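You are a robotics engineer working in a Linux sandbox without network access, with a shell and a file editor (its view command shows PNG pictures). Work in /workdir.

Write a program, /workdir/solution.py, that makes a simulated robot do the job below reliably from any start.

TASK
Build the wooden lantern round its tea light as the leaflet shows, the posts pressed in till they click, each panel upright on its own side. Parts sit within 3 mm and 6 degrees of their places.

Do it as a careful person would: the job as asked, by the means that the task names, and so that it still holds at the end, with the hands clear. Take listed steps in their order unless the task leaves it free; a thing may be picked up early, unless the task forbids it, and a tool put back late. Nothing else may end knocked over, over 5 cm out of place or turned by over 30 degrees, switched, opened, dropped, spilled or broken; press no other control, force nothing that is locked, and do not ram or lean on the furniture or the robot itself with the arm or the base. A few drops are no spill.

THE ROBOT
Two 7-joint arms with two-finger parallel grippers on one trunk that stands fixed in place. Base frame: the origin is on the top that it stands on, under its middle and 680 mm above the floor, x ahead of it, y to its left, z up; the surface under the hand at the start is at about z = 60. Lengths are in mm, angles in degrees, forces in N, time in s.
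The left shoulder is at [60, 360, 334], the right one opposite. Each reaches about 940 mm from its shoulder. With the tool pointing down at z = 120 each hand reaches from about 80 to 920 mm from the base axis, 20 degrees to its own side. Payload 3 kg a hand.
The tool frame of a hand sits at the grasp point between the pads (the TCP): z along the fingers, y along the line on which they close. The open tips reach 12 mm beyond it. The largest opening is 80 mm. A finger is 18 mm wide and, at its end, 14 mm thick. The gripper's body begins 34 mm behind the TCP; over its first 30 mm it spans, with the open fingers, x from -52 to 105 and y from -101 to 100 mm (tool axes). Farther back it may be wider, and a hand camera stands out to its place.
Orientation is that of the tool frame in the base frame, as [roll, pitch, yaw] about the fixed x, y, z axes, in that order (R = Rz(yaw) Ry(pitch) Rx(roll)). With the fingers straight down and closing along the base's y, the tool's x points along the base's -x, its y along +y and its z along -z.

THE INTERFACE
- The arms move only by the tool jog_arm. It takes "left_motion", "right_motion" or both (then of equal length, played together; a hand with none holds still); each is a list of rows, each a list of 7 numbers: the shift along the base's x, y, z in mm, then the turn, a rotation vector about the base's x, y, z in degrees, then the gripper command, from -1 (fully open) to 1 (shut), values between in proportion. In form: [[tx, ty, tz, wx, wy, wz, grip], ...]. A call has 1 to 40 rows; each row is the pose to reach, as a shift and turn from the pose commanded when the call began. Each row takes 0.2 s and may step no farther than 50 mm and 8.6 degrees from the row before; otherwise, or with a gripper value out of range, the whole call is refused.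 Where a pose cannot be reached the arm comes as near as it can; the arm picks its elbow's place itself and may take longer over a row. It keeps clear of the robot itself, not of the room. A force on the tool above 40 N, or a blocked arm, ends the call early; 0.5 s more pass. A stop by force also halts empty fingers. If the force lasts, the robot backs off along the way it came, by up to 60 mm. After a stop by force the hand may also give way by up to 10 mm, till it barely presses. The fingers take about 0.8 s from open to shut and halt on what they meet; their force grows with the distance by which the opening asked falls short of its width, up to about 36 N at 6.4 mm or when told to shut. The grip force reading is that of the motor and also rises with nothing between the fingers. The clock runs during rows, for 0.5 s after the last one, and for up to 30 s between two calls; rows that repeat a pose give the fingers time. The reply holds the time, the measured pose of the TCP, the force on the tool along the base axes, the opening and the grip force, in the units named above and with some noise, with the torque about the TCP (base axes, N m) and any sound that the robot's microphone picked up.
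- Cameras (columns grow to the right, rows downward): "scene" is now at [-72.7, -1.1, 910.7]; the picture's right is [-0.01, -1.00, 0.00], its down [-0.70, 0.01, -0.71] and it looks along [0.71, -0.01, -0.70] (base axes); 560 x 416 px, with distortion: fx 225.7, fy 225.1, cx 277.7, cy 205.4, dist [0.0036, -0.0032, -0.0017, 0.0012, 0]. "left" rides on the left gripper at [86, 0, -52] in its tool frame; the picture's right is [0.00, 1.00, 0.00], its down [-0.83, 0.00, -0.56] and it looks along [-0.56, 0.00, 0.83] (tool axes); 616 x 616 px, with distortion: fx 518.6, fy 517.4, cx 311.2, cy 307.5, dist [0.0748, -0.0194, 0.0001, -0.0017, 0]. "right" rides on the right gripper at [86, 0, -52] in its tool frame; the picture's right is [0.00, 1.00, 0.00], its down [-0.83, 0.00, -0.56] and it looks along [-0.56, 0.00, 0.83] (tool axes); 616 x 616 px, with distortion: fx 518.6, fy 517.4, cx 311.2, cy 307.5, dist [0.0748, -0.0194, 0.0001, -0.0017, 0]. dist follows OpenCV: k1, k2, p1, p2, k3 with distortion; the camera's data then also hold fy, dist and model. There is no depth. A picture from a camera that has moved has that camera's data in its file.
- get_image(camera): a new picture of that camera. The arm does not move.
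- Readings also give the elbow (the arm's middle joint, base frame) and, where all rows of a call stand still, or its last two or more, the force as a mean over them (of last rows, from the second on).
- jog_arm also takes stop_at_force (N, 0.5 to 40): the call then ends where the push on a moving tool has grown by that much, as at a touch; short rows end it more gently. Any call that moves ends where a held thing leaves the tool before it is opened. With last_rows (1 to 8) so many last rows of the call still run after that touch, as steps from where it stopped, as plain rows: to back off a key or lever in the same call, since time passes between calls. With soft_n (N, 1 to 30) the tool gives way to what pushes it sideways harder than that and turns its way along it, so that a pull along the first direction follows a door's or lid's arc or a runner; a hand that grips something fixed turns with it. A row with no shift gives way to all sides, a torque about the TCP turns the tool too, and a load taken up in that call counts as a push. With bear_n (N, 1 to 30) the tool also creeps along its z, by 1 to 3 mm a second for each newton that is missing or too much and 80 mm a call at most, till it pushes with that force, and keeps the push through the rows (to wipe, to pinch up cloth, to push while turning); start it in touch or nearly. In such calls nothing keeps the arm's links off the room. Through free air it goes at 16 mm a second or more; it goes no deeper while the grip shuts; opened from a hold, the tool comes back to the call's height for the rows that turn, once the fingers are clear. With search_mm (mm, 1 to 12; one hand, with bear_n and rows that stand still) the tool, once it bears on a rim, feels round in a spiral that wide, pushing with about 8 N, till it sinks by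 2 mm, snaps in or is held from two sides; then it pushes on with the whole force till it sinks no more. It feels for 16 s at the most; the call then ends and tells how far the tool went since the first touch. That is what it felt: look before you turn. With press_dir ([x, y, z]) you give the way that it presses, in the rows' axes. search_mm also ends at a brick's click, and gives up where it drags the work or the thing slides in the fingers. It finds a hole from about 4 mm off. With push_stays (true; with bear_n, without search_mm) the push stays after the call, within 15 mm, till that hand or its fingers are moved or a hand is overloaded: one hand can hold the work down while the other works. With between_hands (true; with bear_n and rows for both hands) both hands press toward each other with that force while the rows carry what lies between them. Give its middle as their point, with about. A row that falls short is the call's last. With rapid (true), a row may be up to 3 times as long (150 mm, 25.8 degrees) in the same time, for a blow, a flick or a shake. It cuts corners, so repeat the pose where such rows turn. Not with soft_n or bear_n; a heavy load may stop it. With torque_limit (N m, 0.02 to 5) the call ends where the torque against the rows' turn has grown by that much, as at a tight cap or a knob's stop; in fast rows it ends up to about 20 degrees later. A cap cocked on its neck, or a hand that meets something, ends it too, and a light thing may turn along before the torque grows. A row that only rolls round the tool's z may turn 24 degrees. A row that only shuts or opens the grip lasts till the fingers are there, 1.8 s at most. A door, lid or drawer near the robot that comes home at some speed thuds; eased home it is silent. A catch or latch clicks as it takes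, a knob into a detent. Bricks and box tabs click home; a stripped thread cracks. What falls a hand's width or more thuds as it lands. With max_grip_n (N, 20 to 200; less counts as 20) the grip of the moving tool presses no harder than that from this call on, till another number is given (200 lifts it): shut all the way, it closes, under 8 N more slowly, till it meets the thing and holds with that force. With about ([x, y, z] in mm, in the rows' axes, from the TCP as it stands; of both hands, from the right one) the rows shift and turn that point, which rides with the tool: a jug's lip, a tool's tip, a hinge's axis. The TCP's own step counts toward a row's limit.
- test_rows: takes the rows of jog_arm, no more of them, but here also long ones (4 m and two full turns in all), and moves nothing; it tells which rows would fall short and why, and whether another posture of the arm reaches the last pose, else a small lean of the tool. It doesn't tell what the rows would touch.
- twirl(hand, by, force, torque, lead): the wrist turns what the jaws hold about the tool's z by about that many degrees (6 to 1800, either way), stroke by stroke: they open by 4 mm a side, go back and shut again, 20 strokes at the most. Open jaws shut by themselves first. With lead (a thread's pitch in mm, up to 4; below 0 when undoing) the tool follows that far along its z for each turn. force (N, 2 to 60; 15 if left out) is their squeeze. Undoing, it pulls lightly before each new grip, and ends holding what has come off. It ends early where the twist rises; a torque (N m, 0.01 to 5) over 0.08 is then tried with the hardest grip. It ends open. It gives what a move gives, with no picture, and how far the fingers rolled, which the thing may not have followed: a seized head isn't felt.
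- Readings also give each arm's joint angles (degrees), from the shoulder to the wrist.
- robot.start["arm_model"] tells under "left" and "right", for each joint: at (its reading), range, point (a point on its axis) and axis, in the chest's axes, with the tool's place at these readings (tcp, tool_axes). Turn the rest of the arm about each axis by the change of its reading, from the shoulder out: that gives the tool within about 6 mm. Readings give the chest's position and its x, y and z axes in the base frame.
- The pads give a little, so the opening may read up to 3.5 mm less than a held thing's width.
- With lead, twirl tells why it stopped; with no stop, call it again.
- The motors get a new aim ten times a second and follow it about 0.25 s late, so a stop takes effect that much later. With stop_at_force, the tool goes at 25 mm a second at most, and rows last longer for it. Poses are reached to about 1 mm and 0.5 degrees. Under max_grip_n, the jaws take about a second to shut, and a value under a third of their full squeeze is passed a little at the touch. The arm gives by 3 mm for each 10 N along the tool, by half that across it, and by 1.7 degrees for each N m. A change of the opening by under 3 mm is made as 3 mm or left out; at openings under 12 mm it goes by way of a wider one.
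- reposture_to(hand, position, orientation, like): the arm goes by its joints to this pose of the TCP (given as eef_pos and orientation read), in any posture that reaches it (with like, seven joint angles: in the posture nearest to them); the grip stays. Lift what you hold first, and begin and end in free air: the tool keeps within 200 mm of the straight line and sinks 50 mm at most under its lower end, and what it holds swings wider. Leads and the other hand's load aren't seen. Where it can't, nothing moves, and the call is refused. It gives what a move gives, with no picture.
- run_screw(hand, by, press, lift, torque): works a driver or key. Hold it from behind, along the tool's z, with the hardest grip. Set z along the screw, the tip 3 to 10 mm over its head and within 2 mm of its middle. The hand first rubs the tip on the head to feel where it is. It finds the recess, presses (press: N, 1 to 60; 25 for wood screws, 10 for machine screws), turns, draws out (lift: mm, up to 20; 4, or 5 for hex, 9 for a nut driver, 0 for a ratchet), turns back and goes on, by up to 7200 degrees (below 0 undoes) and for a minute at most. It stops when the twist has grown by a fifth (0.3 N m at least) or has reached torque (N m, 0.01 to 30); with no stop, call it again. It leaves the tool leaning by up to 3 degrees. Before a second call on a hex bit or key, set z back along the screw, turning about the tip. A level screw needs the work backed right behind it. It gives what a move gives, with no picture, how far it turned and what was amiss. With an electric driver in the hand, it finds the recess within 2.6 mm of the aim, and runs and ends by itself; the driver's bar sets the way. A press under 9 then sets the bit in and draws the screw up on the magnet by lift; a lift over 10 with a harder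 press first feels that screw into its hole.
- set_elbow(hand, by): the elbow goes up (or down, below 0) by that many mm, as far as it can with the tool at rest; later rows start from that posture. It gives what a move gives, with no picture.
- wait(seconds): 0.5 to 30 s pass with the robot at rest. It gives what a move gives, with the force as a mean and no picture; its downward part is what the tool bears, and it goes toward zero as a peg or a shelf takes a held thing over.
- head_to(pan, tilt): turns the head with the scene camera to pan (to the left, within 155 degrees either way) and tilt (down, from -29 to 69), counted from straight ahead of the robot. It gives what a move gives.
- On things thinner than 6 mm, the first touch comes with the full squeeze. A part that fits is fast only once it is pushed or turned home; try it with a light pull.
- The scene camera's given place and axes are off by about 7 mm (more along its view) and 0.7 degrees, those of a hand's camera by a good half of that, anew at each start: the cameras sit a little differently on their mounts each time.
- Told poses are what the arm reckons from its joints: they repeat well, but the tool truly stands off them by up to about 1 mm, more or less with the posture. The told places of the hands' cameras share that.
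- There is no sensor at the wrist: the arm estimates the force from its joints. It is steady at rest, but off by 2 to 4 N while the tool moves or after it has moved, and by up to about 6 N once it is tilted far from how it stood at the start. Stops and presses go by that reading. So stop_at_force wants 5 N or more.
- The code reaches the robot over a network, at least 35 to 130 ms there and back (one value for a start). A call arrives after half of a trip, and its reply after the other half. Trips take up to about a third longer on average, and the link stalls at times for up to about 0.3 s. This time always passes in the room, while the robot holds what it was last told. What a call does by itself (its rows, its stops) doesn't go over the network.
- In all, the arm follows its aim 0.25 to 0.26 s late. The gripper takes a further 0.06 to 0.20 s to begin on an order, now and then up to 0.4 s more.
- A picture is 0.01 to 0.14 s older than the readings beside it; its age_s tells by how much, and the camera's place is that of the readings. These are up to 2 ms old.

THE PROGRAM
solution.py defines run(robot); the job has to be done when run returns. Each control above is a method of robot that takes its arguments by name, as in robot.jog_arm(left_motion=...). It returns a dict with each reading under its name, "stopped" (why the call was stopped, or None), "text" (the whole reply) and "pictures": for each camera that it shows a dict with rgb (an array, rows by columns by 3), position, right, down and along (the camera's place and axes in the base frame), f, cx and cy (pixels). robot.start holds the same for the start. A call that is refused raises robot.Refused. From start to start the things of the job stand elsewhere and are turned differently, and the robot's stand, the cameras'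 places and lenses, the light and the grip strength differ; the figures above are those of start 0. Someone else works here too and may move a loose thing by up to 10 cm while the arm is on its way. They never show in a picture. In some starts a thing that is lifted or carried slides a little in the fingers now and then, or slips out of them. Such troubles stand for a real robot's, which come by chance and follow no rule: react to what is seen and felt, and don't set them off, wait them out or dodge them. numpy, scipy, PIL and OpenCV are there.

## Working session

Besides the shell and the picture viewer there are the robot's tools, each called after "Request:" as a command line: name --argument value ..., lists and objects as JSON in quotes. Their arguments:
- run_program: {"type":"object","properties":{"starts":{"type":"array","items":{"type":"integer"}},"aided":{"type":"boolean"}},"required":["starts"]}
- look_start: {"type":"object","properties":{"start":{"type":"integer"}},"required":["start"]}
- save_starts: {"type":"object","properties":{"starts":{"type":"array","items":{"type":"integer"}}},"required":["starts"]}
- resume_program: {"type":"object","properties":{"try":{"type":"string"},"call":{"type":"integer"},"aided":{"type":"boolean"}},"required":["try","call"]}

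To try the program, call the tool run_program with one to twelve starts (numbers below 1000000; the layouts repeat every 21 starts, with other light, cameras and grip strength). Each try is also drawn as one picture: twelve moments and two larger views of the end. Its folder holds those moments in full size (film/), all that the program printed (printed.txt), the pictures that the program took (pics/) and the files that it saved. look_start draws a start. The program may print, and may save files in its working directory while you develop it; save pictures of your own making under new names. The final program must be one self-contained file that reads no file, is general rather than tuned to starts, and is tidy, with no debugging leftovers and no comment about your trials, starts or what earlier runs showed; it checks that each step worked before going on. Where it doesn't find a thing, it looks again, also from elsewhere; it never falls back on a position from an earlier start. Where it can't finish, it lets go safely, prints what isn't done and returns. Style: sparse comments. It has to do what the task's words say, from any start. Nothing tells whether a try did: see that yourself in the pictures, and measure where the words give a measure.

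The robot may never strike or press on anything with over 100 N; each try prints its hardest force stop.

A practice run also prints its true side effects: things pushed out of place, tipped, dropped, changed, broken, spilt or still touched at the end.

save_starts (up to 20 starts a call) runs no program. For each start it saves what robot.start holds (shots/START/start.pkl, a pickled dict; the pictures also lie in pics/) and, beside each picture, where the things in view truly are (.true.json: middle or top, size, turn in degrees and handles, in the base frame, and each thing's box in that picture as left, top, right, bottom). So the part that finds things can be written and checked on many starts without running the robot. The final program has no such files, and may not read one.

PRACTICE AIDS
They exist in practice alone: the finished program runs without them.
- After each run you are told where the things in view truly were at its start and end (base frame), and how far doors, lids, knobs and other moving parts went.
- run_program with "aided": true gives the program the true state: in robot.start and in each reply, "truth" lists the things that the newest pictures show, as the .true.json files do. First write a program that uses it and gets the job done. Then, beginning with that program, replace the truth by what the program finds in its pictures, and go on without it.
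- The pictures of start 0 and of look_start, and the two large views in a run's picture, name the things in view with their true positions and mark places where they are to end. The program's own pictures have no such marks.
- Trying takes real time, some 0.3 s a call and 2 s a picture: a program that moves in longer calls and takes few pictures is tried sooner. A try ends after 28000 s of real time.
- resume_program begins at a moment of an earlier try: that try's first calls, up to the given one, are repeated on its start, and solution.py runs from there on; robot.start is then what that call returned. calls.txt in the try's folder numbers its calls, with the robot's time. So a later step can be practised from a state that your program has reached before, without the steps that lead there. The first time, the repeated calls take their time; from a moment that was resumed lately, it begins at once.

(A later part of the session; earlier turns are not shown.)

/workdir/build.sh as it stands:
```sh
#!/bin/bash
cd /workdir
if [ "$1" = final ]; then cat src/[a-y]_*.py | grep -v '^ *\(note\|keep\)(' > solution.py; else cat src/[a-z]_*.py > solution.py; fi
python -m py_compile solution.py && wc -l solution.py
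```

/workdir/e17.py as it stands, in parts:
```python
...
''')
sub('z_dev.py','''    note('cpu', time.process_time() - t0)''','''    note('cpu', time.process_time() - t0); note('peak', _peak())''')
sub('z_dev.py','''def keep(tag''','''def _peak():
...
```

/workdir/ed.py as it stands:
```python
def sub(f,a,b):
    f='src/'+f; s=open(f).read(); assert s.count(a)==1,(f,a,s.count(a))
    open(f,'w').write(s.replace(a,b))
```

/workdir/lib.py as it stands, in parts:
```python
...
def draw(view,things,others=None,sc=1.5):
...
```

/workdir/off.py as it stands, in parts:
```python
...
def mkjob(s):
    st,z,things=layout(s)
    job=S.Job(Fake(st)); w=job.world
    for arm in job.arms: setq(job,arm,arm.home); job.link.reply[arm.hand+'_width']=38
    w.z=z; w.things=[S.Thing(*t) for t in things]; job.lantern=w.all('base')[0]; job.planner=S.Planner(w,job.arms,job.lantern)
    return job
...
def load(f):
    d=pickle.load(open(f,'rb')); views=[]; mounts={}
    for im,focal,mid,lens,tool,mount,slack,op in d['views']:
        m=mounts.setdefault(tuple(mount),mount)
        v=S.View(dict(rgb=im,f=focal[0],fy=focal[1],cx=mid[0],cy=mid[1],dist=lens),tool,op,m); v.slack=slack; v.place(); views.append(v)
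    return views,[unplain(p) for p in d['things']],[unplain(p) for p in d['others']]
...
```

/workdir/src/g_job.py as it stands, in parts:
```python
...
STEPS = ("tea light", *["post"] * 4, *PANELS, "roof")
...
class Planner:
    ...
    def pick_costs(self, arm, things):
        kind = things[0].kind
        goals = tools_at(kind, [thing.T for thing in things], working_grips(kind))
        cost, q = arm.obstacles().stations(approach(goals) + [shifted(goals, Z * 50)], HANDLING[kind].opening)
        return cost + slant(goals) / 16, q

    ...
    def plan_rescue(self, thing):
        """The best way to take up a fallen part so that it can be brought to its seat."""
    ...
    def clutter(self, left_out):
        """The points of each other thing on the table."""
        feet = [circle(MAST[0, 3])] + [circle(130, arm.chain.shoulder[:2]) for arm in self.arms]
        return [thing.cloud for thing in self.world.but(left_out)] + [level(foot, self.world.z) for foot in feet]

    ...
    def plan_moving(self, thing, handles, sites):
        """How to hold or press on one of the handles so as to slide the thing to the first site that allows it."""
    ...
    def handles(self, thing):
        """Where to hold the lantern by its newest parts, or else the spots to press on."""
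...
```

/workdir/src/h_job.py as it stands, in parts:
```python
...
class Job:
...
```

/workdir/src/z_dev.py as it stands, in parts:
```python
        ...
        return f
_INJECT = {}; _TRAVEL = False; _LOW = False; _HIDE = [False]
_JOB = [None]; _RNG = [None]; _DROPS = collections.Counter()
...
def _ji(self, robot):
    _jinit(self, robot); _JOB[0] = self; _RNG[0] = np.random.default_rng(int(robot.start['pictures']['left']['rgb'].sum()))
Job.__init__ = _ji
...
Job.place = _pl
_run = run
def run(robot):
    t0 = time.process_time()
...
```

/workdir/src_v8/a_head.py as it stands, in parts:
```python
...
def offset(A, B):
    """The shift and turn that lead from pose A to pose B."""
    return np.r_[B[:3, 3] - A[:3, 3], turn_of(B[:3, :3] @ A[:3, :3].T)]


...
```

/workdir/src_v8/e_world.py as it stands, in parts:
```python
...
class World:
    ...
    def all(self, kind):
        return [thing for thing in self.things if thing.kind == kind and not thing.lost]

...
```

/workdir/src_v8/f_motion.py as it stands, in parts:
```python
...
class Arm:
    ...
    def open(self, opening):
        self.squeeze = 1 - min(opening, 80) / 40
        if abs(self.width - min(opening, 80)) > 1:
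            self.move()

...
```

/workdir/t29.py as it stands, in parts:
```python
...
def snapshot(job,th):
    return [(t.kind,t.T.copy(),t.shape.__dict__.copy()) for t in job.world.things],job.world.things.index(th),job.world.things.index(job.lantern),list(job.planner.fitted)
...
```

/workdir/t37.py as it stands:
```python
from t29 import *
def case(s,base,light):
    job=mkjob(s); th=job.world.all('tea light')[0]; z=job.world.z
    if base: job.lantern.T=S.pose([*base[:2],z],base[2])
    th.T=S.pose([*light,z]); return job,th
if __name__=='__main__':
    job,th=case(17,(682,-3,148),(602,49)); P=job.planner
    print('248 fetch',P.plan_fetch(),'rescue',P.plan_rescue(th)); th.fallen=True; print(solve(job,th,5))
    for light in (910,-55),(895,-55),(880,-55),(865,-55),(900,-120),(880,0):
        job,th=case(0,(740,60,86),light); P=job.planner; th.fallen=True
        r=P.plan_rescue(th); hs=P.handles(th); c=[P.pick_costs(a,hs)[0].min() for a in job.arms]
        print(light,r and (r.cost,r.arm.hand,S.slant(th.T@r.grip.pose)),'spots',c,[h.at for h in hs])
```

```bash
cd /workdir && python st.py 034; grep -H "low road" runs/034_*/log.txt; grep -A14 "low road" runs/034_start243/log.txt | cut -c1-200; tail -4 runs/033_start248/calls.txt
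```

```text
start222 teL2 poL4 poR3 s poR2 s poR3 s fiL0 hoL1 stR2 heL1 roL2 cpu 65 | The lantern is built.
start243 teL2 poL3 poR3 s poR2 poR3 s fiL0 hoL1 stR2 heL1 roL2 cpu 67 | The lantern is built.
start246 SLIDE teR4 SLIDE poR4 s poR2 s poR2 poR2 fiL1 hoL0 s stR3 heR0 roL2 cpu 84 | The lantern is built.
start248 SLIDE teR2 poL3 poR2 poR1 s poR1 fiL1 hoL0 s stR2 heR0 s roL2 cpu 75 | The lantern is built.
start251 SLIDE teL2 poR2 s poR1 [#197 post has slid in fingers ] poR1 s poR0 poR1 fiL0 hoL0 stR1 heR1 s roL2 cpu 81 | The lantern is built.
start252 SLIDE teL2 poR3 poR2 [#178 SLIP rz283] poR6r s poR3 s poR2 fiL0 hoL0 s stR2 heR0 roL2 cpu 85 | The lantern is built.
runs/034_start222/log.txt:low road 30
runs/034_start243/log.txt:low road 30
runs/034_start246/log.txt:low road 15
runs/034_start248/log.txt:low road 0
runs/034_start251/log.txt:low road 0
runs/034_start252/log.txt:low road 15
low road 30
  #58 t123.7 jog l [ 0.  0. 30.  0.  0.  0.  1.] -> [435.4 -98.7 101.1] F [-1.2 -1.7 -1.8] w 36.20 19.80  
      TRUE battery tea light 435 -99 98 -170 0
  #59 t126.6 rep l [ 351.7  -100.62   86.51] -> [ 352.2 -100.7   87. ] F [-1.4 -0.3 -0.4] w 36.20 19.70 1.50 
      TRUE battery tea light 351 -101 84 -82 9
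  #60 t129.5 rep l [268.2  -98.07  99.1 ] -> [268.4 -98.2  99.6] F [-1.5 -1.  -0.6] w 36.20 19.70 0.50 
      TRUE battery tea light 268 -99 96 6 0
   kept k005_place 262
track base 0.84 173 [ 0.88  1.24  1.73  0.03 -0.06 -0.04] [268.95 -96.56   0.11] 19.42
load [-0.73  0.05  0.24  0.07 -0.07  0.01] (0.74, 46) or [-0.81  0.02  1.6   0.02  5.87  0.  ] (0.47, 52)
  #63 t133.7 jog l [  0.27   1.84 -50.2    0.3    0.04   0.22   1.  ] -> [268.6 -96.7  48.8] F [-1.5 -0.3  0.7] w 36.20 19.40  
      TRUE battery tea light 268 -97 45 7 0
   kept k006_place 262
track base 0.85 126 [-0.03 -0.1  -0.07 -0.01  0.01 -0.06] [268.92 -96.66   0.04] 19.35
load [-0.19 -0.06  0.15 -0.03 -0.09 -0.01] (0.71, 46) or [-0.44 -0.07  0.31 -0.01 -0.29 -0.  ] (0.72, 46)
127 262.8 s reposture_to
128 263.9 s wait
129 264.1 s get_image
130 297.5 s reposture_to
```

Request:
resume_program --try "033_start248" --call 130 --aided true

```text
start 248: the program ran to its end; ended at 301 s after 4 calls; force stops 0; side effects: none; picture: runs/035_start248/film.png
truly, at the start (base frame, mm): lantern base middle [856.0, 55.0, 66.0], turned 142.0 degrees; battery tea light middle [644.0, 31.0, 78.0], turned 56.0 degrees; fir panel middle [631.0, 144.0, 109.0], turned 86.0 degrees; house panel middle [638.0, 248.0, 109.0], turned 86.0 degrees; star panel middle [632.0, -233.0, 109.0], turned 91.0 degrees; heart panel middle [630.0, -129.0, 109.0], turned 91.0 degrees; lantern roof middle [835.0, 289.0, 77.0], turned -99.0 degrees; corner post middle [787.0, -173.0, 118.0], turned 106.0 degrees; corner post middle [730.0, -191.0, 118.0], turned 106.0 degrees; corner post middle [770.0, -116.0, 118.0], turned 106.0 degrees; corner post middle [713.0, -133.0, 118.0], turned 106.0 degrees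; leaflet middle [469.0, 12.0, 193.0], turned 93.0 degrees; panel holder middle [634.0, 196.0, 71.0], turned 86.0 degrees; panel holder middle [631.0, -181.0, 71.0], turned 91.0 degrees; post holder middle [750.0, -153.0, 71.0], turned 106.0 degrees; letter t type middle [695.0, -410.0, 72.0], turned 83.0 degrees
truly, at the end (base frame, mm): lantern base middle [682.0, -3.0, 66.0], turned 148.0 degrees; fir panel middle [631.0, 144.0, 109.0], turned 86.0 degrees; house panel middle [638.0, 248.0, 109.0], turned 86.0 degrees; star panel middle [632.0, -233.0, 109.0], turned 91.0 degrees; heart panel middle [630.0, -129.0, 109.0], turned 91.0 degrees; lantern roof middle [835.0, 289.0, 77.0], turned -99.0 degrees; corner post middle [787.0, -173.0, 118.0], turned 106.0 degrees; corner post middle [730.0, -191.0, 118.0], turned 106.0 degrees; corner post middle [770.0, -116.0, 118.0], turned 106.0 degrees; corner post middle [713.0, -133.0, 118.0], turned 106.0 degrees; leaflet middle [506.0, -650.0, 193.0], turned 90.0 degrees
                                                   ~~~~~~~~~~~~~~~~~~~~~~~^^^^^^^^
KeyError: 'left'
```

```bash
cd /workdir && python - <<'E'
from ed import sub
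sub('z_dev.py',"np.random.default_rng(int(robot.start['pictures']['left']['rgb'].sum()))","np.random.default_rng(int(sum(p['rgb'].sum() for p in (robot.start.get('pictures') or {}).values())))")
E
./build.sh
```

```text
2325 solution.py
```

Request:
resume_program --try "033_start248" --call 130 --aided true

```text
start 248: the program ran to its end; ended at 1201 s after 598 calls; force stops 0; side effects: none; picture: runs/036_start248/film.png
truly, at the start (base frame, mm): lantern base middle [856.0, 55.0, 66.0], turned 142.0 degrees; battery tea light middle [644.0, 31.0, 78.0], turned 56.0 degrees; fir panel middle [631.0, 144.0, 109.0], turned 86.0 degrees; house panel middle [638.0, 248.0, 109.0], turned 86.0 degrees; star panel middle [632.0, -233.0, 109.0], turned 91.0 degrees; heart panel middle [630.0, -129.0, 109.0], turned 91.0 degrees; lantern roof middle [835.0, 289.0, 77.0], turned -99.0 degrees; corner post middle [787.0, -173.0, 118.0], turned 106.0 degrees; corner post middle [730.0, -191.0, 118.0], turned 106.0 degrees; corner post middle [770.0, -116.0, 118.0], turned 106.0 degrees; corner post middle [713.0, -133.0, 118.0], turned 106.0 degrees; leaflet middle [469.0, 12.0, 193.0], turned 93.0 degrees; panel holder middle [634.0, 196.0, 71.0], turned 86.0 degrees; panel holder middle [631.0, -181.0, 71.0], turned 91.0 degrees; post holder middle [750.0, -153.0, 71.0], turned 106.0 degrees; letter t type middle [695.0, -410.0, 72.0], turned 83.0 degrees
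truly, at the end (base frame, mm): lantern base middle [671.0, 2.0, 66.0], turned 138.0 degrees; fir panel middle [699.0, 33.0, 117.0], turned 138.0 degrees; house panel middle [640.0, 30.0, 117.0], turned 49.0 degrees; heart panel middle [644.0, -30.0, 117.0], turned 138.0 degrees; lantern roof middle [671.0, 1.0, 179.0], turned -131.0 degrees; corner post middle [675.0, -58.0, 117.0], turned 138.0 degrees; corner post middle [731.0, 5.0, 117.0], turned 139.0 degrees; corner post middle [612.0, -2.0, 117.0], turned 138.0 degrees; corner post middle [668.0, 61.0, 117.0], turned 138.0 degrees; leaflet middle [506.0, -650.0, 193.0], turned 90.0 degrees
Setback: neither arm can fit the tea light.
The lantern is built.
```

```bash
cd /workdir && python st.py 036 && python - <<'E'
from ed import sub
sub('z_dev.py',"_INJECT = {}; _TRAVEL = False;","_INJECT = {'tea light': 1.0}; _UPTO = 1; _TRAVEL = True;")
sub('z_dev.py',"_run = run\n","STEPS = STEPS[:_UPTO]\n_run = run\n")
E
grep -n "STEPS" src/*.py; ./build.sh
```

```text
start248 [#38 neither arm can fit tea light ] SLIDE SLIDE teL3r SLIDE poR1 poR0 poR1 poR1 fiL0 hoL0 stR0 heR0 roL2 cpu 152 | The lantern is built.
src/g_job.py:91:STEPS = ("tea light", *["post"] * 4, *PANELS, "roof")
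src/g_job.py:143:        return STEPS[len(self.fitted):]
src/h_job.py:51:        world.things = [thing for thing in world.things if not thing.lost or thing.kind in STEPS]
src/h_job.py:495:        todo = self.planner.todo if self.planner else STEPS
src/z_dev.py:93:STEPS = STEPS[:_UPTO]
2326 solution.py
```

```bash
cd /workdir && python - <<'E'
from ed import sub
sub('z_dev.py',"STEPS = STEPS[:_UPTO]\n","""_adv = Job.advance
def _ad(self):
    if len(self.planner.fitted) >= _UPTO: self.planner.setbacks = 99
    else: _adv(self)
Job.advance = _ad
""")
E
./build.sh
```

```text
2330 solution.py
```

Request:
run_program --starts '[0,15,17,20,2,10,16,8,7,13]' --aided true

```text
start 0: the program ran to its end; ended at 282 s after 161 calls; force stops 0; side effects: none; picture: runs/037_start0/film.png
truly, at the start (base frame, mm): lantern base middle [876.0, 58.0, 66.0], turned 86.0 degrees; battery tea light middle [664.0, -14.0, 78.0], turned 26.0 degrees; fir panel middle [622.0, 153.0, 109.0], turned 96.0 degrees; house panel middle [612.0, 257.0, 109.0], turned 96.0 degrees; star panel middle [663.0, -257.0, 109.0], turned 111.0 degrees; heart panel middle [625.0, -160.0, 109.0], turned 111.0 degrees; lantern roof middle [841.0, 255.0, 77.0], turned -40.0 degrees; corner post middle [838.0, -247.0, 118.0], turned 93.0 degrees; corner post middle [778.0, -250.0, 118.0], turned 93.0 degrees; corner post middle [835.0, -187.0, 118.0], turned 93.0 degrees; corner post middle [775.0, -190.0, 118.0], turned 93.0 degrees; leaflet middle [506.0, -650.0, 193.0], turned 90.0 degrees; foiled travel journal middle [485.0, -940.0, 67.0], turned 94.0 degrees; leaflet middle [456.0, -40.0, 193.0], turned 93.0 degrees; panel holder middle [617.0, 205.0, 71.0], turned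 96.0 degrees; letter a type middle [683.0, -590.0, 72.0], turned 99.0 degrees
truly, at the end (base frame, mm): lantern base middle [736.0, 84.0, 66.0], turned 100.0 degrees; battery tea light middle [736.0, 84.0, 85.0], turned 37.0 degrees; fir panel middle [622.0, 153.0, 109.0], turned 96.0 degrees; house panel middle [612.0, 257.0, 109.0], turned 96.0 degrees; star panel middle [663.0, -257.0, 109.0], turned 111.0 degrees; heart panel middle [625.0, -160.0, 109.0], turned 111.0 degrees; lantern roof middle [841.0, 255.0, 77.0], turned -40.0 degrees; corner post middle [838.0, -247.0, 118.0], turned 93.0 degrees; corner post middle [778.0, -250.0, 118.0], turned 93.0 degrees; corner post middle [835.0, -187.0, 118.0], turned 93.0 degrees; corner post middle [775.0, -190.0, 118.0], turned 93.0 degrees; leaflet middle [506.0, -650.0, 193.0], turned 90.0 degrees
Setback: the tea light slipped out of the fingers.
Not done: post, post, post, post, fir, house, star, heart, roof.

start 15: the program ran to its end; ended at 292 s after 168 calls; force stops 0; side effects: none; picture: runs/037_start15/film.png
truly, at the start (base frame, mm): lantern base middle [859.0, -31.0, 66.0], turned 79.0 degrees; battery tea light middle [725.0, -9.0, 78.0], turned -178.0 degrees; fir panel middle [638.0, 79.0, 109.0], turned 95.0 degrees; house panel middle [628.0, 182.0, 109.0], turned 95.0 degrees; star panel middle [669.0, -223.0, 109.0], turned 105.0 degrees; heart panel middle [642.0, -122.0, 109.0], turned 105.0 degrees; lantern roof middle [814.0, 223.0, 77.0], turned 179.0 degrees; corner post middle [844.0, -232.0, 118.0], turned 91.0 degrees; corner post middle [784.0, -234.0, 118.0], turned 91.0 degrees; corner post middle [842.0, -172.0, 118.0], turned 91.0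 degrees; corner post middle [782.0, -174.0, 118.0], turned 91.0 degrees; panel holder middle [633.0, 131.0, 71.0], turned 95.0 degrees; panel holder middle [656.0, -172.0, 71.0], turned 105.0 degrees; letter t type middle [695.0, -410.0, 72.0], turned 83.0 degrees; leaflet middle [461.0, 8.0, 193.0], turned 89.0 degrees; brass heart middle [683.0, -470.0, 72.0], turned 94.0 degrees
truly, at the end (base frame, mm): lantern base middle [817.0, -32.0, 66.0], turned 77.0 degrees; battery tea light middle [817.0, -32.0, 85.0], turned -158.0 degrees; fir panel middle [638.0, 79.0, 109.0], turned 95.0 degrees; house panel middle [628.0, 182.0, 109.0], turned 95.0 degrees; star panel middle [669.0, -223.0, 109.0], turned 105.0 degrees; heart panel middle [642.0, -122.0, 109.0], turned 105.0 degrees; lantern roof middle [814.0, 223.0, 77.0], turned 179.0 degrees; corner post middle [844.0, -232.0, 118.0], turned 91.0 degrees; corner post middle [784.0, -234.0, 118.0], turned 91.0 degrees; corner post middle [842.0, -172.0, 118.0], turned 91.0 degrees; corner post middle [782.0, -174.0, 118.0], turned 91.0 degrees; leaflet middle [506.0, -650.0, 193.0], turned 90.0 degrees
Setback: the tea light slipped out of the fingers.
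Not done: post, post, post, post, fir, house, star, heart, roof.

start 17: the program ran to its end; ended at 2443 s after 1128 calls; force stops 1, the hardest at 40 N; side effects: none; picture: runs/037_start17/film.png
truly, at the start (base frame, mm): lantern base middle [856.0, 55.0, 66.0], turned 142.0 degrees; battery tea light middle [644.0, 31.0, 78.0], turned 56.0 degrees; fir panel middle [631.0, 144.0, 109.0], turned 86.0 degrees; house panel middle [638.0, 248.0, 109.0], turned 86.0 degrees; star panel middle [632.0, -233.0, 109.0], turned 91.0 degrees; heart panel middle [630.0, -129.0, 109.0], turned 91.0 degrees; lantern roof middle [835.0, 289.0, 77.0], turned -99.0 degrees; corner post middle [787.0, -173.0, 118.0], turned 106.0 degrees; corner post middle [730.0, -191.0, 118.0], turned 106.0 degrees; corner post middle [770.0, -116.0, 118.0], turned 106.0 degrees; corner post middle [713.0, -133.0, 118.0], turned 106.0 degrees; panel holder middle [634.0, 196.0, 71.0], turned 86.0 degrees; panel holder middle [631.0, -181.0, 71.0], turned 91.0 degrees; leaflet middle [469.0, 12.0, 193.0], turned 93.0 degrees; post holder middle [750.0, -153.0, 71.0], turned 106.0 degrees; letter t type middle [695.0, -410.0, 72.0], turned 83.0 degrees
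truly, at the end (base frame, mm): lantern base middle [774.0, 123.0, 66.0], turned 130.0 degrees; battery tea light middle [594.0, -74.0, 79.0], turned 75.0 degrees; fir panel middle [631.0, 144.0, 109.0], turned 86.0 degrees; house panel middle [638.0, 248.0, 109.0], turned 86.0 degrees; star panel middle [632.0, -233.0, 109.0], turned 91.0 degrees; heart panel middle [630.0, -129.0, 109.0], turned 91.0 degrees; lantern roof middle [835.0, 289.0, 77.0], turned -99.0 degrees; corner post middle [787.0, -173.0, 118.0], turned 106.0 degrees; corner post middle [730.0, -191.0, 118.0], turned 106.0 degrees; corner post middle [770.0, -116.0, 118.0], turned 106.0 degrees; corner post middle [713.0, -133.0, 118.0], turned 106.0 degrees; leaflet middle [506.0, -650.0, 193.0], turned 90.0 degrees
Setback: the tea light slipped out of the fingers.
Not done: tea light, post, post, post, post, fir, house, star, heart, roof.

start 20: the program ran to its end; ended at 339 s after 186 calls; force stops 0; side effects: none; picture: runs/037_start20/film.png
truly, at the start (base frame, mm): lantern base middle [851.0, -40.0, 66.0], turned 44.0 degrees; battery tea light middle [815.0, 112.0, 78.0], turned -16.0 degrees; fir panel middle [635.0, 216.0, 109.0], turned 101.0 degrees; house panel middle [615.0, 318.0, 109.0], turned 101.0 degrees; star panel middle [602.0, -190.0, 109.0], turned 89.0 degrees; heart panel middle [604.0, -86.0, 109.0], turned 89.0 degrees; lantern roof middle [831.0, 254.0, 77.0], turned 157.0 degrees; corner post middle [782.0, -239.0, 118.0], turned 86.0 degrees; corner post middle [722.0, -235.0, 118.0], turned 86.0 degrees; corner post middle [787.0, -179.0, 118.0], turned 86.0 degrees; corner post middle [727.0, -175.0, 118.0], turned 86.0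 degrees; leaflet middle [506.0, -650.0, 193.0], turned 90.0 degrees; leaflet middle [448.0, 30.0, 193.0], turned 93.0 degrees; panel holder middle [625.0, 267.0, 71.0], turned 101.0 degrees; foiled travel journal middle [485.0, -940.0, 67.0], turned 94.0 degrees; panel holder middle [603.0, -138.0, 71.0], turned 89.0 degrees
truly, at the end (base frame, mm): lantern base middle [656.0, 35.0, 66.0], turned 44.0 degrees; battery tea light middle [656.0, 35.0, 85.0], turned -19.0 degrees; fir panel middle [635.0, 216.0, 109.0], turned 101.0 degrees; house panel middle [615.0, 318.0, 109.0], turned 101.0 degrees; star panel middle [602.0, -190.0, 109.0], turned 89.0 degrees; heart panel middle [604.0, -86.0, 109.0], turned 89.0 degrees; lantern roof middle [831.0, 254.0, 77.0], turned 157.0 degrees; corner post middle [782.0, -239.0, 118.0], turned 86.0 degrees; corner post middle [722.0, -235.0, 118.0], turned 86.0 degrees; corner post middle [787.0, -179.0, 118.0], turned 86.0 degrees; corner post middle [727.0, -175.0, 118.0], turned 86.0 degrees; leaflet middle [506.0, -650.0, 193.0], turned 90.0 degrees
Setback: the tea light slipped out of the fingers.
Not done: post, post, post, post, fir, house, star, heart, roof.

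start 2: the program ran to its end; ended at 225 s after 130 calls; force stops 0; side effects: none; picture: runs/037_start2/film.png
truly, at the start (base frame, mm): lantern base middle [776.0, 89.0, 66.0], turned -64.0 degrees; battery tea light middle [641.0, 2.0, 78.0], turned -134.0 degrees; fir panel middle [624.0, 174.0, 109.0], turned 98.0 degrees; house panel middle [610.0, 278.0, 109.0], turned 98.0 degrees; star panel middle [601.0, -218.0, 109.0], turned 87.0 degrees; heart panel middle [607.0, -114.0, 109.0], turned 87.0 degrees; lantern roof middle [832.0, 257.0, 77.0], turned -157.0 degrees; corner post middle [802.0, -242.0, 118.0], turned 103.0 degrees; corner post middle [744.0, -255.0, 118.0], turned 103.0 degrees; corner post middle [789.0, -183.0, 118.0], turned 103.0 degrees; corner post middle [730.0, -197.0, 118.0], turned 103.0 degrees; panel holder middle [604.0, -166.0, 71.0], turned 87.0 degrees; panel holder middle [617.0, 226.0, 71.0], turned 98.0 degrees; letter t type middle [695.0, -410.0, 72.0], turned 83.0 degrees; leaflet middle [436.0, 10.0, 193.0], turned 90.0 degrees; post holder middle [766.0, -219.0, 71.0], turned 103.0 degrees
truly, at the end (base frame, mm): lantern base middle [776.0, 89.0, 66.0], turned -64.0 degrees; battery tea light middle [776.0, 89.0, 85.0], turned -142.0 degrees; fir panel middle [624.0, 174.0, 109.0], turned 98.0 degrees; house panel middle [610.0, 278.0, 109.0], turned 98.0 degrees; star panel middle [601.0, -218.0, 109.0], turned 87.0 degrees; heart panel middle [607.0, -114.0, 109.0], turned 87.0 degrees; lantern roof middle [832.0, 257.0, 77.0], turned -157.0 degrees; corner post middle [802.0, -242.0, 118.0], turned 103.0 degrees; corner post middle [744.0, -255.0, 118.0], turned 103.0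 degrees; corner post middle [789.0, -183.0, 118.0], turned 103.0 degrees; corner post middle [730.0, -197.0, 118.0], turned 103.0 degrees; leaflet middle [506.0, -650.0, 193.0], turned 90.0 degrees
Setback: the tea light slipped out of the fingers.
Not done: post, post, post, post, fir, house, star, heart, roof.

start 10: the program ran to its end; ended at 278 s after 153 calls; force stops 0; side effects: none; picture: runs/037_start10/film.png
truly, at the start (base frame, mm): lantern base middle [200.0, -96.0, 6.0], turned -47.0 degrees; battery tea light middle [568.0, -330.0, 18.0], turned -103.0 degrees; fir panel middle [411.0, -226.0, 49.0], turned -91.0 degrees; house panel middle [409.0, -330.0, 49.0], turned -91.0 degrees; star panel middle [366.0, 190.0, 49.0], turned -84.0 degrees; heart panel middle [377.0, 86.0, 49.0], turned -84.0 degrees; lantern roof middle [274.0, -354.0, 17.0], turned 67.0 degrees; corner post middle [203.0, 194.0, 58.0], turned -93.0 degrees; corner post middle [263.0, 191.0, 58.0], turned -93.0 degrees; corner post middle [200.0, 134.0, 58.0], turned -93.0 degrees; corner post middle [259.0, 131.0, 58.0], turned -93.0 degrees; leaflet middle [592.0, -26.0, 133.0], turned -95.0 degrees; panel holder middle [371.0, 138.0, 11.0], turned -84.0 degrees; panel holder middle [410.0, -278.0, 11.0], turned -91.0 degrees; letter t type middle [355.0, 360.0, 12.0], turned -97.0 degrees; post holder middle [231.0, 162.0, 11.0], turned -93.0 degrees
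truly, at the end (base frame, mm): lantern base middle [200.0, -96.0, 6.0], turned -47.0 degrees; battery tea light middle [201.0, -97.0, 25.0], turned -170.0 degrees; fir panel middle [411.0, -226.0, 49.0], turned -91.0 degrees; house panel middle [409.0, -330.0, 49.0], turned -91.0 degrees; star panel middle [366.0, 190.0, 49.0], turned -84.0 degrees; heart panel middle [377.0, 86.0, 49.0], turned -84.0 degrees; lantern roof middle [274.0, -354.0, 17.0], turned 67.0 degrees; corner post middle [203.0, 194.0, 58.0], turned -93.0 degrees; corner post middle [263.0, 191.0, 58.0], turned -93.0 degrees; corner post middle [200.0, 134.0, 58.0], turned -93.0 degrees; corner post middle [259.0, 131.0, 58.0], turned -93.0 degrees; leaflet middle [544.0, 600.0, 133.0], turned -90.0 degrees
Setback: the tea light slipped out of the fingers.
Not done: post, post, post, post, fir, house, star, heart, roof.

start 16: the program ran to its end; ended at 300 s after 165 calls; force stops 0; side effects: none; picture: runs/037_start16/film.png
truly, at the start (base frame, mm): lantern base middle [149.0, -5.0, 6.0], turned -127.0 degrees; battery tea light middle [221.0, -365.0, 18.0], turned -21.0 degrees; fir panel middle [443.0, -127.0, 49.0], turned -93.0 degrees; house panel middle [437.0, -231.0, 49.0], turned -93.0 degrees; star panel middle [378.0, 141.0, 49.0], turned -100.0 degrees; heart panel middle [361.0, 38.0, 49.0], turned -100.0 degrees; lantern roof middle [199.0, -209.0, 17.0], turned 7.0 degrees; corner post middle [204.0, 203.0, 58.0], turned -87.0 degrees; corner post middle [264.0, 207.0, 58.0], turned -87.0 degrees; corner post middle [207.0, 143.0, 58.0], turned -87.0 degrees; corner post middle [267.0, 147.0, 58.0], turned -87.0 degrees; leaflet middle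 [596.0, -1.0, 133.0], turned -89.0 degrees; panel holder middle [440.0, -179.0, 11.0], turned -93.0 degrees; letter t type middle [355.0, 360.0, 12.0], turned -97.0 degrees; brass heart middle [367.0, 420.0, 12.0], turned -86.0 degrees; panel holder middle [369.0, 90.0, 11.0], turned -100.0 degrees
truly, at the end (base frame, mm): lantern base middle [149.0, -5.0, 6.0], turned -127.0 degrees; battery tea light middle [149.0, -6.0, 25.0], turned 74.0 degrees; fir panel middle [443.0, -127.0, 49.0], turned -93.0 degrees; house panel middle [437.0, -231.0, 49.0], turned -93.0 degrees; star panel middle [378.0, 141.0, 49.0], turned -100.0 degrees; heart panel middle [361.0, 38.0, 49.0], turned -100.0 degrees; lantern roof middle [199.0, -209.0, 17.0], turned 7.0 degrees; corner post middle [204.0, 203.0, 58.0], turned -87.0 degrees; corner post middle [264.0, 207.0, 58.0], turned -87.0 degrees; corner post middle [207.0, 143.0, 58.0], turned -87.0 degrees; corner post middle [267.0, 147.0, 58.0], turned -87.0 degrees; leaflet middle [544.0, 600.0, 133.0], turned -90.0 degrees
Setback: the tea light slipped out of the fingers.
Not done: post, post, post, post, fir, house, star, heart, roof.

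start 8: the program ran to its end; ended at 324 s after 165 calls; force stops 0; side effects: none; picture: runs/037_start8/film.png
truly, at the start (base frame, mm): lantern base middle [206.0, -33.0, 6.0], turned -35.0 degrees; battery tea light middle [251.0, -377.0, 18.0], turned 43.0 degrees; fir panel middle [429.0, -195.0, 49.0], turned -90.0 degrees; house panel middle [429.0, -299.0, 49.0], turned -90.0 degrees; star panel middle [415.0, 243.0, 49.0], turned -92.0 degrees; heart panel middle [412.0, 139.0, 49.0], turned -92.0 degrees; lantern roof middle [212.0, -220.0, 17.0], turned 132.0 degrees; corner post middle [250.0, 155.0, 58.0], turned -79.0 degrees; corner post middle [309.0, 166.0, 58.0], turned -79.0 degrees; corner post middle [262.0, 96.0, 58.0], turned -79.0 degrees; corner post middle [321.0, 108.0, 58.0], turned -79.0 degrees; panel holder middle [429.0, -247.0, 11.0], turned -90.0 degrees; leaflet middle [591.0, -29.0, 133.0], turned -94.0 degrees; panel holder middle [413.0, 191.0, 11.0], turned -92.0 degrees; letter t type middle [355.0, 360.0, 12.0], turned -97.0 degrees; post holder middle [285.0, 131.0, 11.0], turned -79.0 degrees
truly, at the end (base frame, mm): lantern base middle [207.0, -33.0, 6.0], turned -35.0 degrees; battery tea light middle [206.0, -33.0, 25.0], turned 42.0 degrees; fir panel middle [429.0, -195.0, 49.0], turned -90.0 degrees; house panel middle [429.0, -299.0, 49.0], turned -90.0 degrees; star panel middle [415.0, 243.0, 49.0], turned -92.0 degrees; heart panel middle [412.0, 139.0, 49.0], turned -92.0 degrees; lantern roof middle [212.0, -220.0, 17.0], turned 132.0 degrees; corner post middle [250.0, 155.0, 58.0], turned -79.0 degrees; corner post middle [309.0, 166.0, 58.0], turned -79.0 degrees; corner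 post middle [262.0, 96.0, 58.0], turned -79.0 degrees; corner post middle [321.0, 108.0, 58.0], turned -79.0 degrees; leaflet middle [544.0, 600.0, 133.0], turned -90.0 degrees
Setback: the tea light is not where it was.
Setback: neither arm can fit the tea light.
Not done: post, post, post, post, fir, house, star, heart, roof.

start 7: the program ran to its end; ended at 245 s after 134 calls; force stops 0; side effects: none; picture: runs/037_start7/film.png
truly, at the start (base frame, mm): lantern base middle [242.0, -59.0, 6.0], turned 45.0 degrees; battery tea light middle [461.0, -47.0, 18.0], turned -107.0 degrees; fir panel middle [431.0, -227.0, 49.0], turned -111.0 degrees; house panel middle [394.0, -324.0, 49.0], turned -111.0 degrees; star panel middle [395.0, 168.0, 49.0], turned -67.0 degrees; heart panel middle [436.0, 73.0, 49.0], turned -67.0 degrees; lantern roof middle [250.0, -256.0, 17.0], turned -43.0 degrees; corner post middle [230.0, 202.0, 58.0], turned -91.0 degrees; corner post middle [290.0, 201.0, 58.0], turned -91.0 degrees; corner post middle [229.0, 142.0, 58.0], turned -91.0 degrees; corner post middle [289.0, 141.0, 58.0], turned -91.0 degrees; panel holder middle [413.0, -276.0, 11.0], turned -111.0 degrees; leaflet middle [614.0, -60.0, 133.0], turned -90.0 degrees; panel holder middle [416.0, 121.0, 11.0], turned -67.0 degrees; letter t type middle [355.0, 360.0, 12.0], turned -97.0 degrees; leaflet middle [544.0, 600.0, 133.0], turned -90.0 degrees
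truly, at the end (base frame, mm): lantern base middle [242.0, -59.0, 6.0], turned 45.0 degrees; battery tea light middle [242.0, -59.0, 25.0], turned -76.0 degrees; fir panel middle [431.0, -227.0, 49.0], turned -111.0 degrees; house panel middle [394.0, -324.0, 49.0], turned -111.0 degrees; star panel middle [395.0, 168.0, 49.0], turned -67.0 degrees; heart panel middle [436.0, 73.0, 49.0], turned -67.0 degrees; lantern roof middle [250.0, -256.0, 17.0], turned -43.0 degrees; corner post middle [230.0, 202.0, 58.0], turned -91.0 degrees; corner post middle [290.0, 201.0, 58.0], turned -91.0 degrees; corner post middle [229.0, 142.0, 58.0], turned -91.0 degrees; corner post middle [289.0, 141.0, 58.0], turned -91.0 degrees; leaflet middle [544.0, 600.0, 133.0], turned -90.0 degrees
Setback: the tea light slipped out of the fingers.
Not done: post, post, post, post, fir, house, star, heart, roof.

start 13: the program ran to its end; ended at 227 s after 125 calls; force stops 0; side effects: none; picture: runs/037_start13/film.png
truly, at the start (base frame, mm): lantern base middle [171.0, -4.0, 6.0], turned -178.0 degrees; battery tea light middle [293.0, -83.0, 18.0], turned 10.0 degrees; fir panel middle [441.0, -253.0, 49.0], turned -92.0 degrees; house panel middle [438.0, -357.0, 49.0], turned -92.0 degrees; star panel middle [411.0, 118.0, 49.0], turned -117.0 degrees; heart panel middle [363.0, 26.0, 49.0], turned -117.0 degrees; lantern roof middle [215.0, -214.0, 17.0], turned 123.0 degrees; corner post middle [198.0, 214.0, 58.0], turned -95.0 degrees; corner post middle [258.0, 209.0, 58.0], turned -95.0 degrees; corner post middle [193.0, 154.0, 58.0], turned -95.0 degrees; corner post middle [253.0, 149.0, 58.0], turned -95.0 degrees; leaflet middle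 [590.0, -9.0, 133.0], turned -91.0 degrees; panel holder middle [440.0, -305.0, 11.0], turned -92.0 degrees; panel holder middle [387.0, 72.0, 11.0], turned -117.0 degrees; letter t type middle [355.0, 360.0, 12.0], turned -97.0 degrees; brass heart middle [367.0, 420.0, 12.0], turned -86.0 degrees
truly, at the end (base frame, mm): lantern base middle [171.0, -4.0, 6.0], turned -178.0 degrees; battery tea light middle [171.0, -5.0, 25.0], turned 23.0 degrees; fir panel middle [441.0, -253.0, 49.0], turned -92.0 degrees; house panel middle [438.0, -357.0, 49.0], turned -92.0 degrees; star panel middle [411.0, 118.0, 49.0], turned -117.0 degrees; heart panel middle [363.0, 26.0, 49.0], turned -117.0 degrees; lantern roof middle [215.0, -214.0, 17.0], turned 123.0 degrees; corner post middle [198.0, 214.0, 58.0], turned -95.0 degrees; corner post middle [258.0, 209.0, 58.0], turned -95.0 degrees; corner post middle [193.0, 154.0, 58.0], turned -95.0 degrees; corner post middle [253.0, 149.0, 58.0], turned -95.0 degrees; leaflet middle [544.0, 600.0, 133.0], turned -90.0 degrees
Setback: the tea light slipped out of the fingers.
Not done: post, post, post, post, fir, house, star, heart, roof.
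```

```bash
cd /workdir && python st.py 037 | cut -c1-420; grep -h "INJECTED\|TRUE battery\|=== \|!!!\|stopped\|TRUE lantern base" runs/037_start17/log.txt | cut -c1-210 | sed -n 1,75p
```

```text
start0 SLIDE teL1 INJ [#94 SLIP rz128] teL0r cpu 79 | Not done: post, post, post, 
start2 teL1 INJ [#60 SLIP rz129] teL1r cpu 68 | Not done: post, post, post, 
start7 teL2 INJ [#62 SLIP rz83] teL1r cpu 76 | Not done: post, post, post, 
start8 teL5 [#46 tea light is not where it was ] [#63 neither arm can fit tea light ] SLIDE teR20r cpu 112 | Not done: post, post, post, 
start10 teR4 INJ [#63 SLIP rz195] teR18r HAND cpu 71 | Not done: post, post, post, 
start13 teL3 INJ [#58 SLIP rz69] teL3r cpu 72 | Not done: post, post, post, 
start15 SLIDE teR4 INJ [#96 SLIP rz138] teL6r cpu 80 | Not done: post, post, post, 
start16 teL7 INJ [#62 SLIP rz153] teR24r HAND cpu 77 | Not done: post, post, post, 
start17 SLIDE teL2 INJ [#93 SLIP rz143] SLIDE SLIDE SLIDE SLIDE SLIDE SLIDE SLIDE SLIDE SLIDE SLIDE SLIDE SLIDE SLIDE SLIDE SLIDE SLIDE SLIDE cpu 834 | Not done: tea light, post, p
start20 SLIDE teL2 INJ [#98 SLIP rz129] teL20r HAND cpu 84 | Not done: post, post, post, 
      TRUE lantern base 856 55 66 142 0
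      TRUE battery tea light 644 31 78 56 0
=== slide base left 1.69 [-120.  -45.    0.    0.    0.    0.] [ 0.22 -0.13 -0.97] [825.    80.    71.55]
      TRUE lantern base 756 27 66 160 0
=== plan tea light 1.85 left 0 [29.34 39.31 -0.02 80.44 -0.08 70.29 -0.42] [ 0.    0.   20.27] [-0.15  0.09 -0.98] 37 
      TRUE battery tea light 644 31 128 56 0
      TRUE battery tea light 644 31 144 56 0
INJECTED tea light [674.43  27.25 141.86]
      TRUE battery tea light 594 -74 79 75 90
!!! TROUBLE the tea light slipped out of the fingers 
=== slide base left 0.16 [-15. 105.   0.   0.   0.   0.] [ 0.  0. -1.] [720.    42.    71.52]
      TRUE lantern base 742 126 66 158 0
      TRUE lantern base 741 127 66 158 0
=== slide base left 0.34 [ 45. -45.   0.   0.   0.   0.] [ 0.  0. -1.] [706.  112.   71.3]
      TRUE lantern base 742 127 66 158 0
      TRUE lantern base 783 75 66 145 0
=== slide base left 0.94 [-30.  45.   0.   0.   0.   0.] [ 0.  0. -1.] [777.   116.    71.32]
      TRUE lantern base 757 119 66 148 0
=== slide base left 0.52 [ 45. -45.   0.   0.   0.   0.] [ 0.  0. -1.] [749.   159.    70.97]
      TRUE lantern base 787 76 66 136 0
=== slide base left 1.29 [-30.  45.   0.   0.   0.   0.] [ 0.  0. -1.] [761.    48.    71.43]
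      TRUE lantern base 762 113 66 131 0
=== slide base left 1.60 [60. 15.  0.  0.  0.  0.] [ 0.  0. -1.] [766.   154.    71.43]
      TRUE lantern base 806 128 66 125 0
=== slide base left 0.98 [-45.   0.   0.   0.   0.   0.] [ 0.  0. -1.] [784.   162.    71.47]
      TRUE lantern base 771 133 66 135 0
=== slide base left 0.57 [-15. -15.   0.   0.   0.   0.] [ 0.  0. -1.] [744.  106.   71.5]
      TRUE lantern base 758 123 66 139 0
      TRUE lantern base 757 123 66 139 0
=== slide base left 0.74 [ 45. -45.   0.   0.   0.   0.] [ 0.  0. -1.] [756.   164.    71.26]
      TRUE lantern base 795 84 66 139 0
=== slide base left 0.64 [-45.  45.   0.   0.   0.   0.] [ 0.  0. -1.] [766.   111.    71.33]
      TRUE lantern base 752 123 66 137 0
      TRUE lantern base 751 124 66 137 0
=== slide base left 0.88 [ 45. -45.   0.   0.   0.   0.] [ 0.  0. -1.] [751.   165.    71.48]
      TRUE lantern base 794 81 66 136 0
=== slide base left 1.06 [-30.  45.   0.   0.   0.   0.] [ 0.22  0.13 -0.97] [795.   122.    71.07]
  #783 t1690.3 jog l [-0. -0. -7.  0.  0.  0.  1.] -> [794.6 122.1  86.3] F [-4.9 -0.7  2.6] w 0.00 0.00  stopped in row 4 (left hand): the force on the tool passed its limit at 40 N (the readings are from afte
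    KEYS {'stops so far': '1, the hardest at 40 N', 'stopped in row 4 (left hand)': 'the force on the tool passed its limit at 40 N (the readings are from after the stop); the commanded pose is now the measured
    TEXT stopped in row 4 (left hand): the force on the tool passed its limit at 40 N (the readings are from after the stop); the commanded pose is now the measured one
      TRUE lantern base 778 123 66 148 0
=== slide base left 0.92 [-30.   0.   0.   0.   0.   0.] [ 0.  0. -1.] [758.    90.    71.01]
      TRUE lantern base 779 123 66 148 0
      TRUE lantern base 755 120 66 140 0
      TRUE lantern base 754 120 66 140 0
=== slide base left 0.92 [ 45. -45.   0.   0.   0.   0.] [ 0.  0. -1.] [752.  161.   71.3]
      TRUE lantern base 792 80 66 133 0
      TRUE lantern base 791 80 66 133 0
=== slide base left 1.32 [-30.  45.   0.   0.   0.   0.] [ 0.  0. -1.] [753.    83.    71.37]
      TRUE lantern base 792 80 66 133 0
      TRUE lantern base 764 119 66 131 0
=== slide base left 0.63 [60. 15.  0.  0.  0.  0.] [ 0.  0. -1.] [740.   150.    71.43]
      TRUE lantern base 815 131 66 125 0
=== slide base left 1.11 [-60. -15.   0.   0.   0.   0.] [ 0.26 -0.   -0.97] [793.   165.    71.28]
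      TRUE lantern base 774 123 66 129 0
      TRUE lantern base 774 123 66 130 0
```

```bash
cd /workdir && for s in 0 15 20 2 10 16 7 13; do echo -n "$s: "; grep -h -A60 "INJECTED" runs/037_start$s/log.txt | grep "INJECTED\|TRUE battery" | head -3 | tr -s ' ' | tr '\n' ';' | cut -c1-200; echo; done; grep -h "TRUE battery\|=== \|!!!" runs/037_start8/log.txt | head -8 | cut -c1-160
```

```text
0: INJECTED tea light [685.89 13.37 127.39]; TRUE battery tea light 656 -25 78 34 0; TRUE battery tea light 656 -25 128 34 0;

15: INJECTED tea light [792.1 -35.46 134.35]; TRUE battery tea light 776 -36 90 -174 0; TRUE battery tea light 776 -36 90 -175 0;

20: INJECTED tea light [777.04 86.53 127.1 ]; TRUE battery tea light 767 77 79 -8 90; TRUE battery tea light 767 76 79 -6 92;

2: INJECTED tea light [711.86 38.65 128.28]; TRUE battery tea light 712 38 78 -138 0; TRUE battery tea light 712 39 102 -138 0;

10: INJECTED tea light [ 558.61 -330.9 192.19]; TRUE battery tea light 598 -322 19 -83 90; TRUE battery tea light 598 -322 19 -82 91;

16: INJECTED tea light [ 340.27 -246.08 148.54]; TRUE battery tea light 372 -55 13 81 134;

7: INJECTED tea light [277.11 -65.86 82.55]; TRUE battery tea light 276 -64 30 -121 0; TRUE battery tea light 277 -64 30 -121 0;

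13: INJECTED tea light [225.06 -46.88 67.27]; TRUE battery tea light 224 -53 30 -9 0; TRUE battery tea light 224 -53 55 -9 0;

      TRUE battery tea light 251 -377 18 43 0
=== plan tea light 4.85 left 0 [ 43.18  57.25  37.29  75.18 -13.48  53.23 -78.67] [ 0.    0.   21.36] [-0.3  -0.17 -0.94] 37 
      TRUE battery tea light 176 -417 18 43 0
!!! TROUBLE the tea light is not where it was 
!!! TROUBLE neither arm can fit the tea light 
=== slide tea light right 5.90 [105. -15.   0.   0.   0.   0.] [-0.73  0.42 -0.53] [ 188.   -430.     17.87]
      TRUE battery tea light 177 -418 18 44 0
=== plan tea light 19.80 right None [-29.44   3.97  -0.03 158.11   1.53  62.98   1.53] [ 7.35 -4.24 16.99] [-0.61  0.35 -0.71] 37 RESCUE
```

```bash
cd /workdir && ls runs/037_start17/k*close* | head -3; cat > t43.py <<'E'
from t37 import *
f=sorted(glob.glob('runs/037_start17/k*close*'))[1]
views,things,others=load(f); th=things[0]; print(th.T.round(2),th.middle)
cv2.imwrite('v/a.png',np.hstack([draw(v,[th],others,1.0) for v in views[:2]])[...,::-1])
job=mkjob(17); job.world.things[:]=others+[th]; job.lantern=job.planner.lantern=job.world.all('base')[0]; th.fallen=True; P=job.planner
pickle.dump((17,snapshot(job,th)),open('v/c17.pkl','wb'))
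hs=P.handles(th); cl=np.vstack(P.clutter(th))
sites=P.sites(th,(),45,cl); wind=P.sites(th,(),30,cl,winding=True)
print(' spots',[h.at for h in hs],[P.pick_costs(a,hs)[0].min((0,2)).round(1) for a in job.arms])
for T in (sites+wind)[:10]:
    p=P.plan_moving(th,hs,[T]); T0=th.T; th.T=T; r=P.plan_rescue(th); th.T=T0
    print('  ',S.offset(th.T,T)[:2],p and round(p.cost,1),r and round(r.cost,1),flush=True)
E
timeout 560 python t43.py
```

```text
runs/037_start17/k010_close.pkl
runs/037_start17/k016_close.pkl
runs/037_start17/k022_close.pkl
[[  0.24   0.02   0.97 577.58]
 [  0.97   0.    -0.24 -69.91]
 [ -0.01   1.    -0.02  78.18]
 [  0.     0.     0.     1.  ]] [595.05 -74.25  77.9 ]
 spots [array([582.  , -89.  ,  94.69]), array([583.  , -84.  ,  94.69]), array([583.  , -84.  ,  94.69]), array([586.  , -72.  ,  97.17]), array([586.  , -72.  ,  97.17]), array([589.  , -60.  ,  94.57]), array([589.  , -60.  ,  94.57]), array([590.  , -54.  ,  94.57])] [array([inf, inf, inf, inf, inf, inf, inf, inf]), array([inf, inf, inf, inf, inf, inf, inf, inf])]
   [45. 75.] None 22.5
   [ 30. 120.] None None
   [15. 30.] None None
   [ 90. 105.] None 18.7
   [45. 75.] None 22.5
   [ 60. 105.] None 18.7
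   [30. 45.] None None
   [ 30. 120.] None None
   [ 75. 135.] None 21.3
   [105. 105.] None 18.9
```

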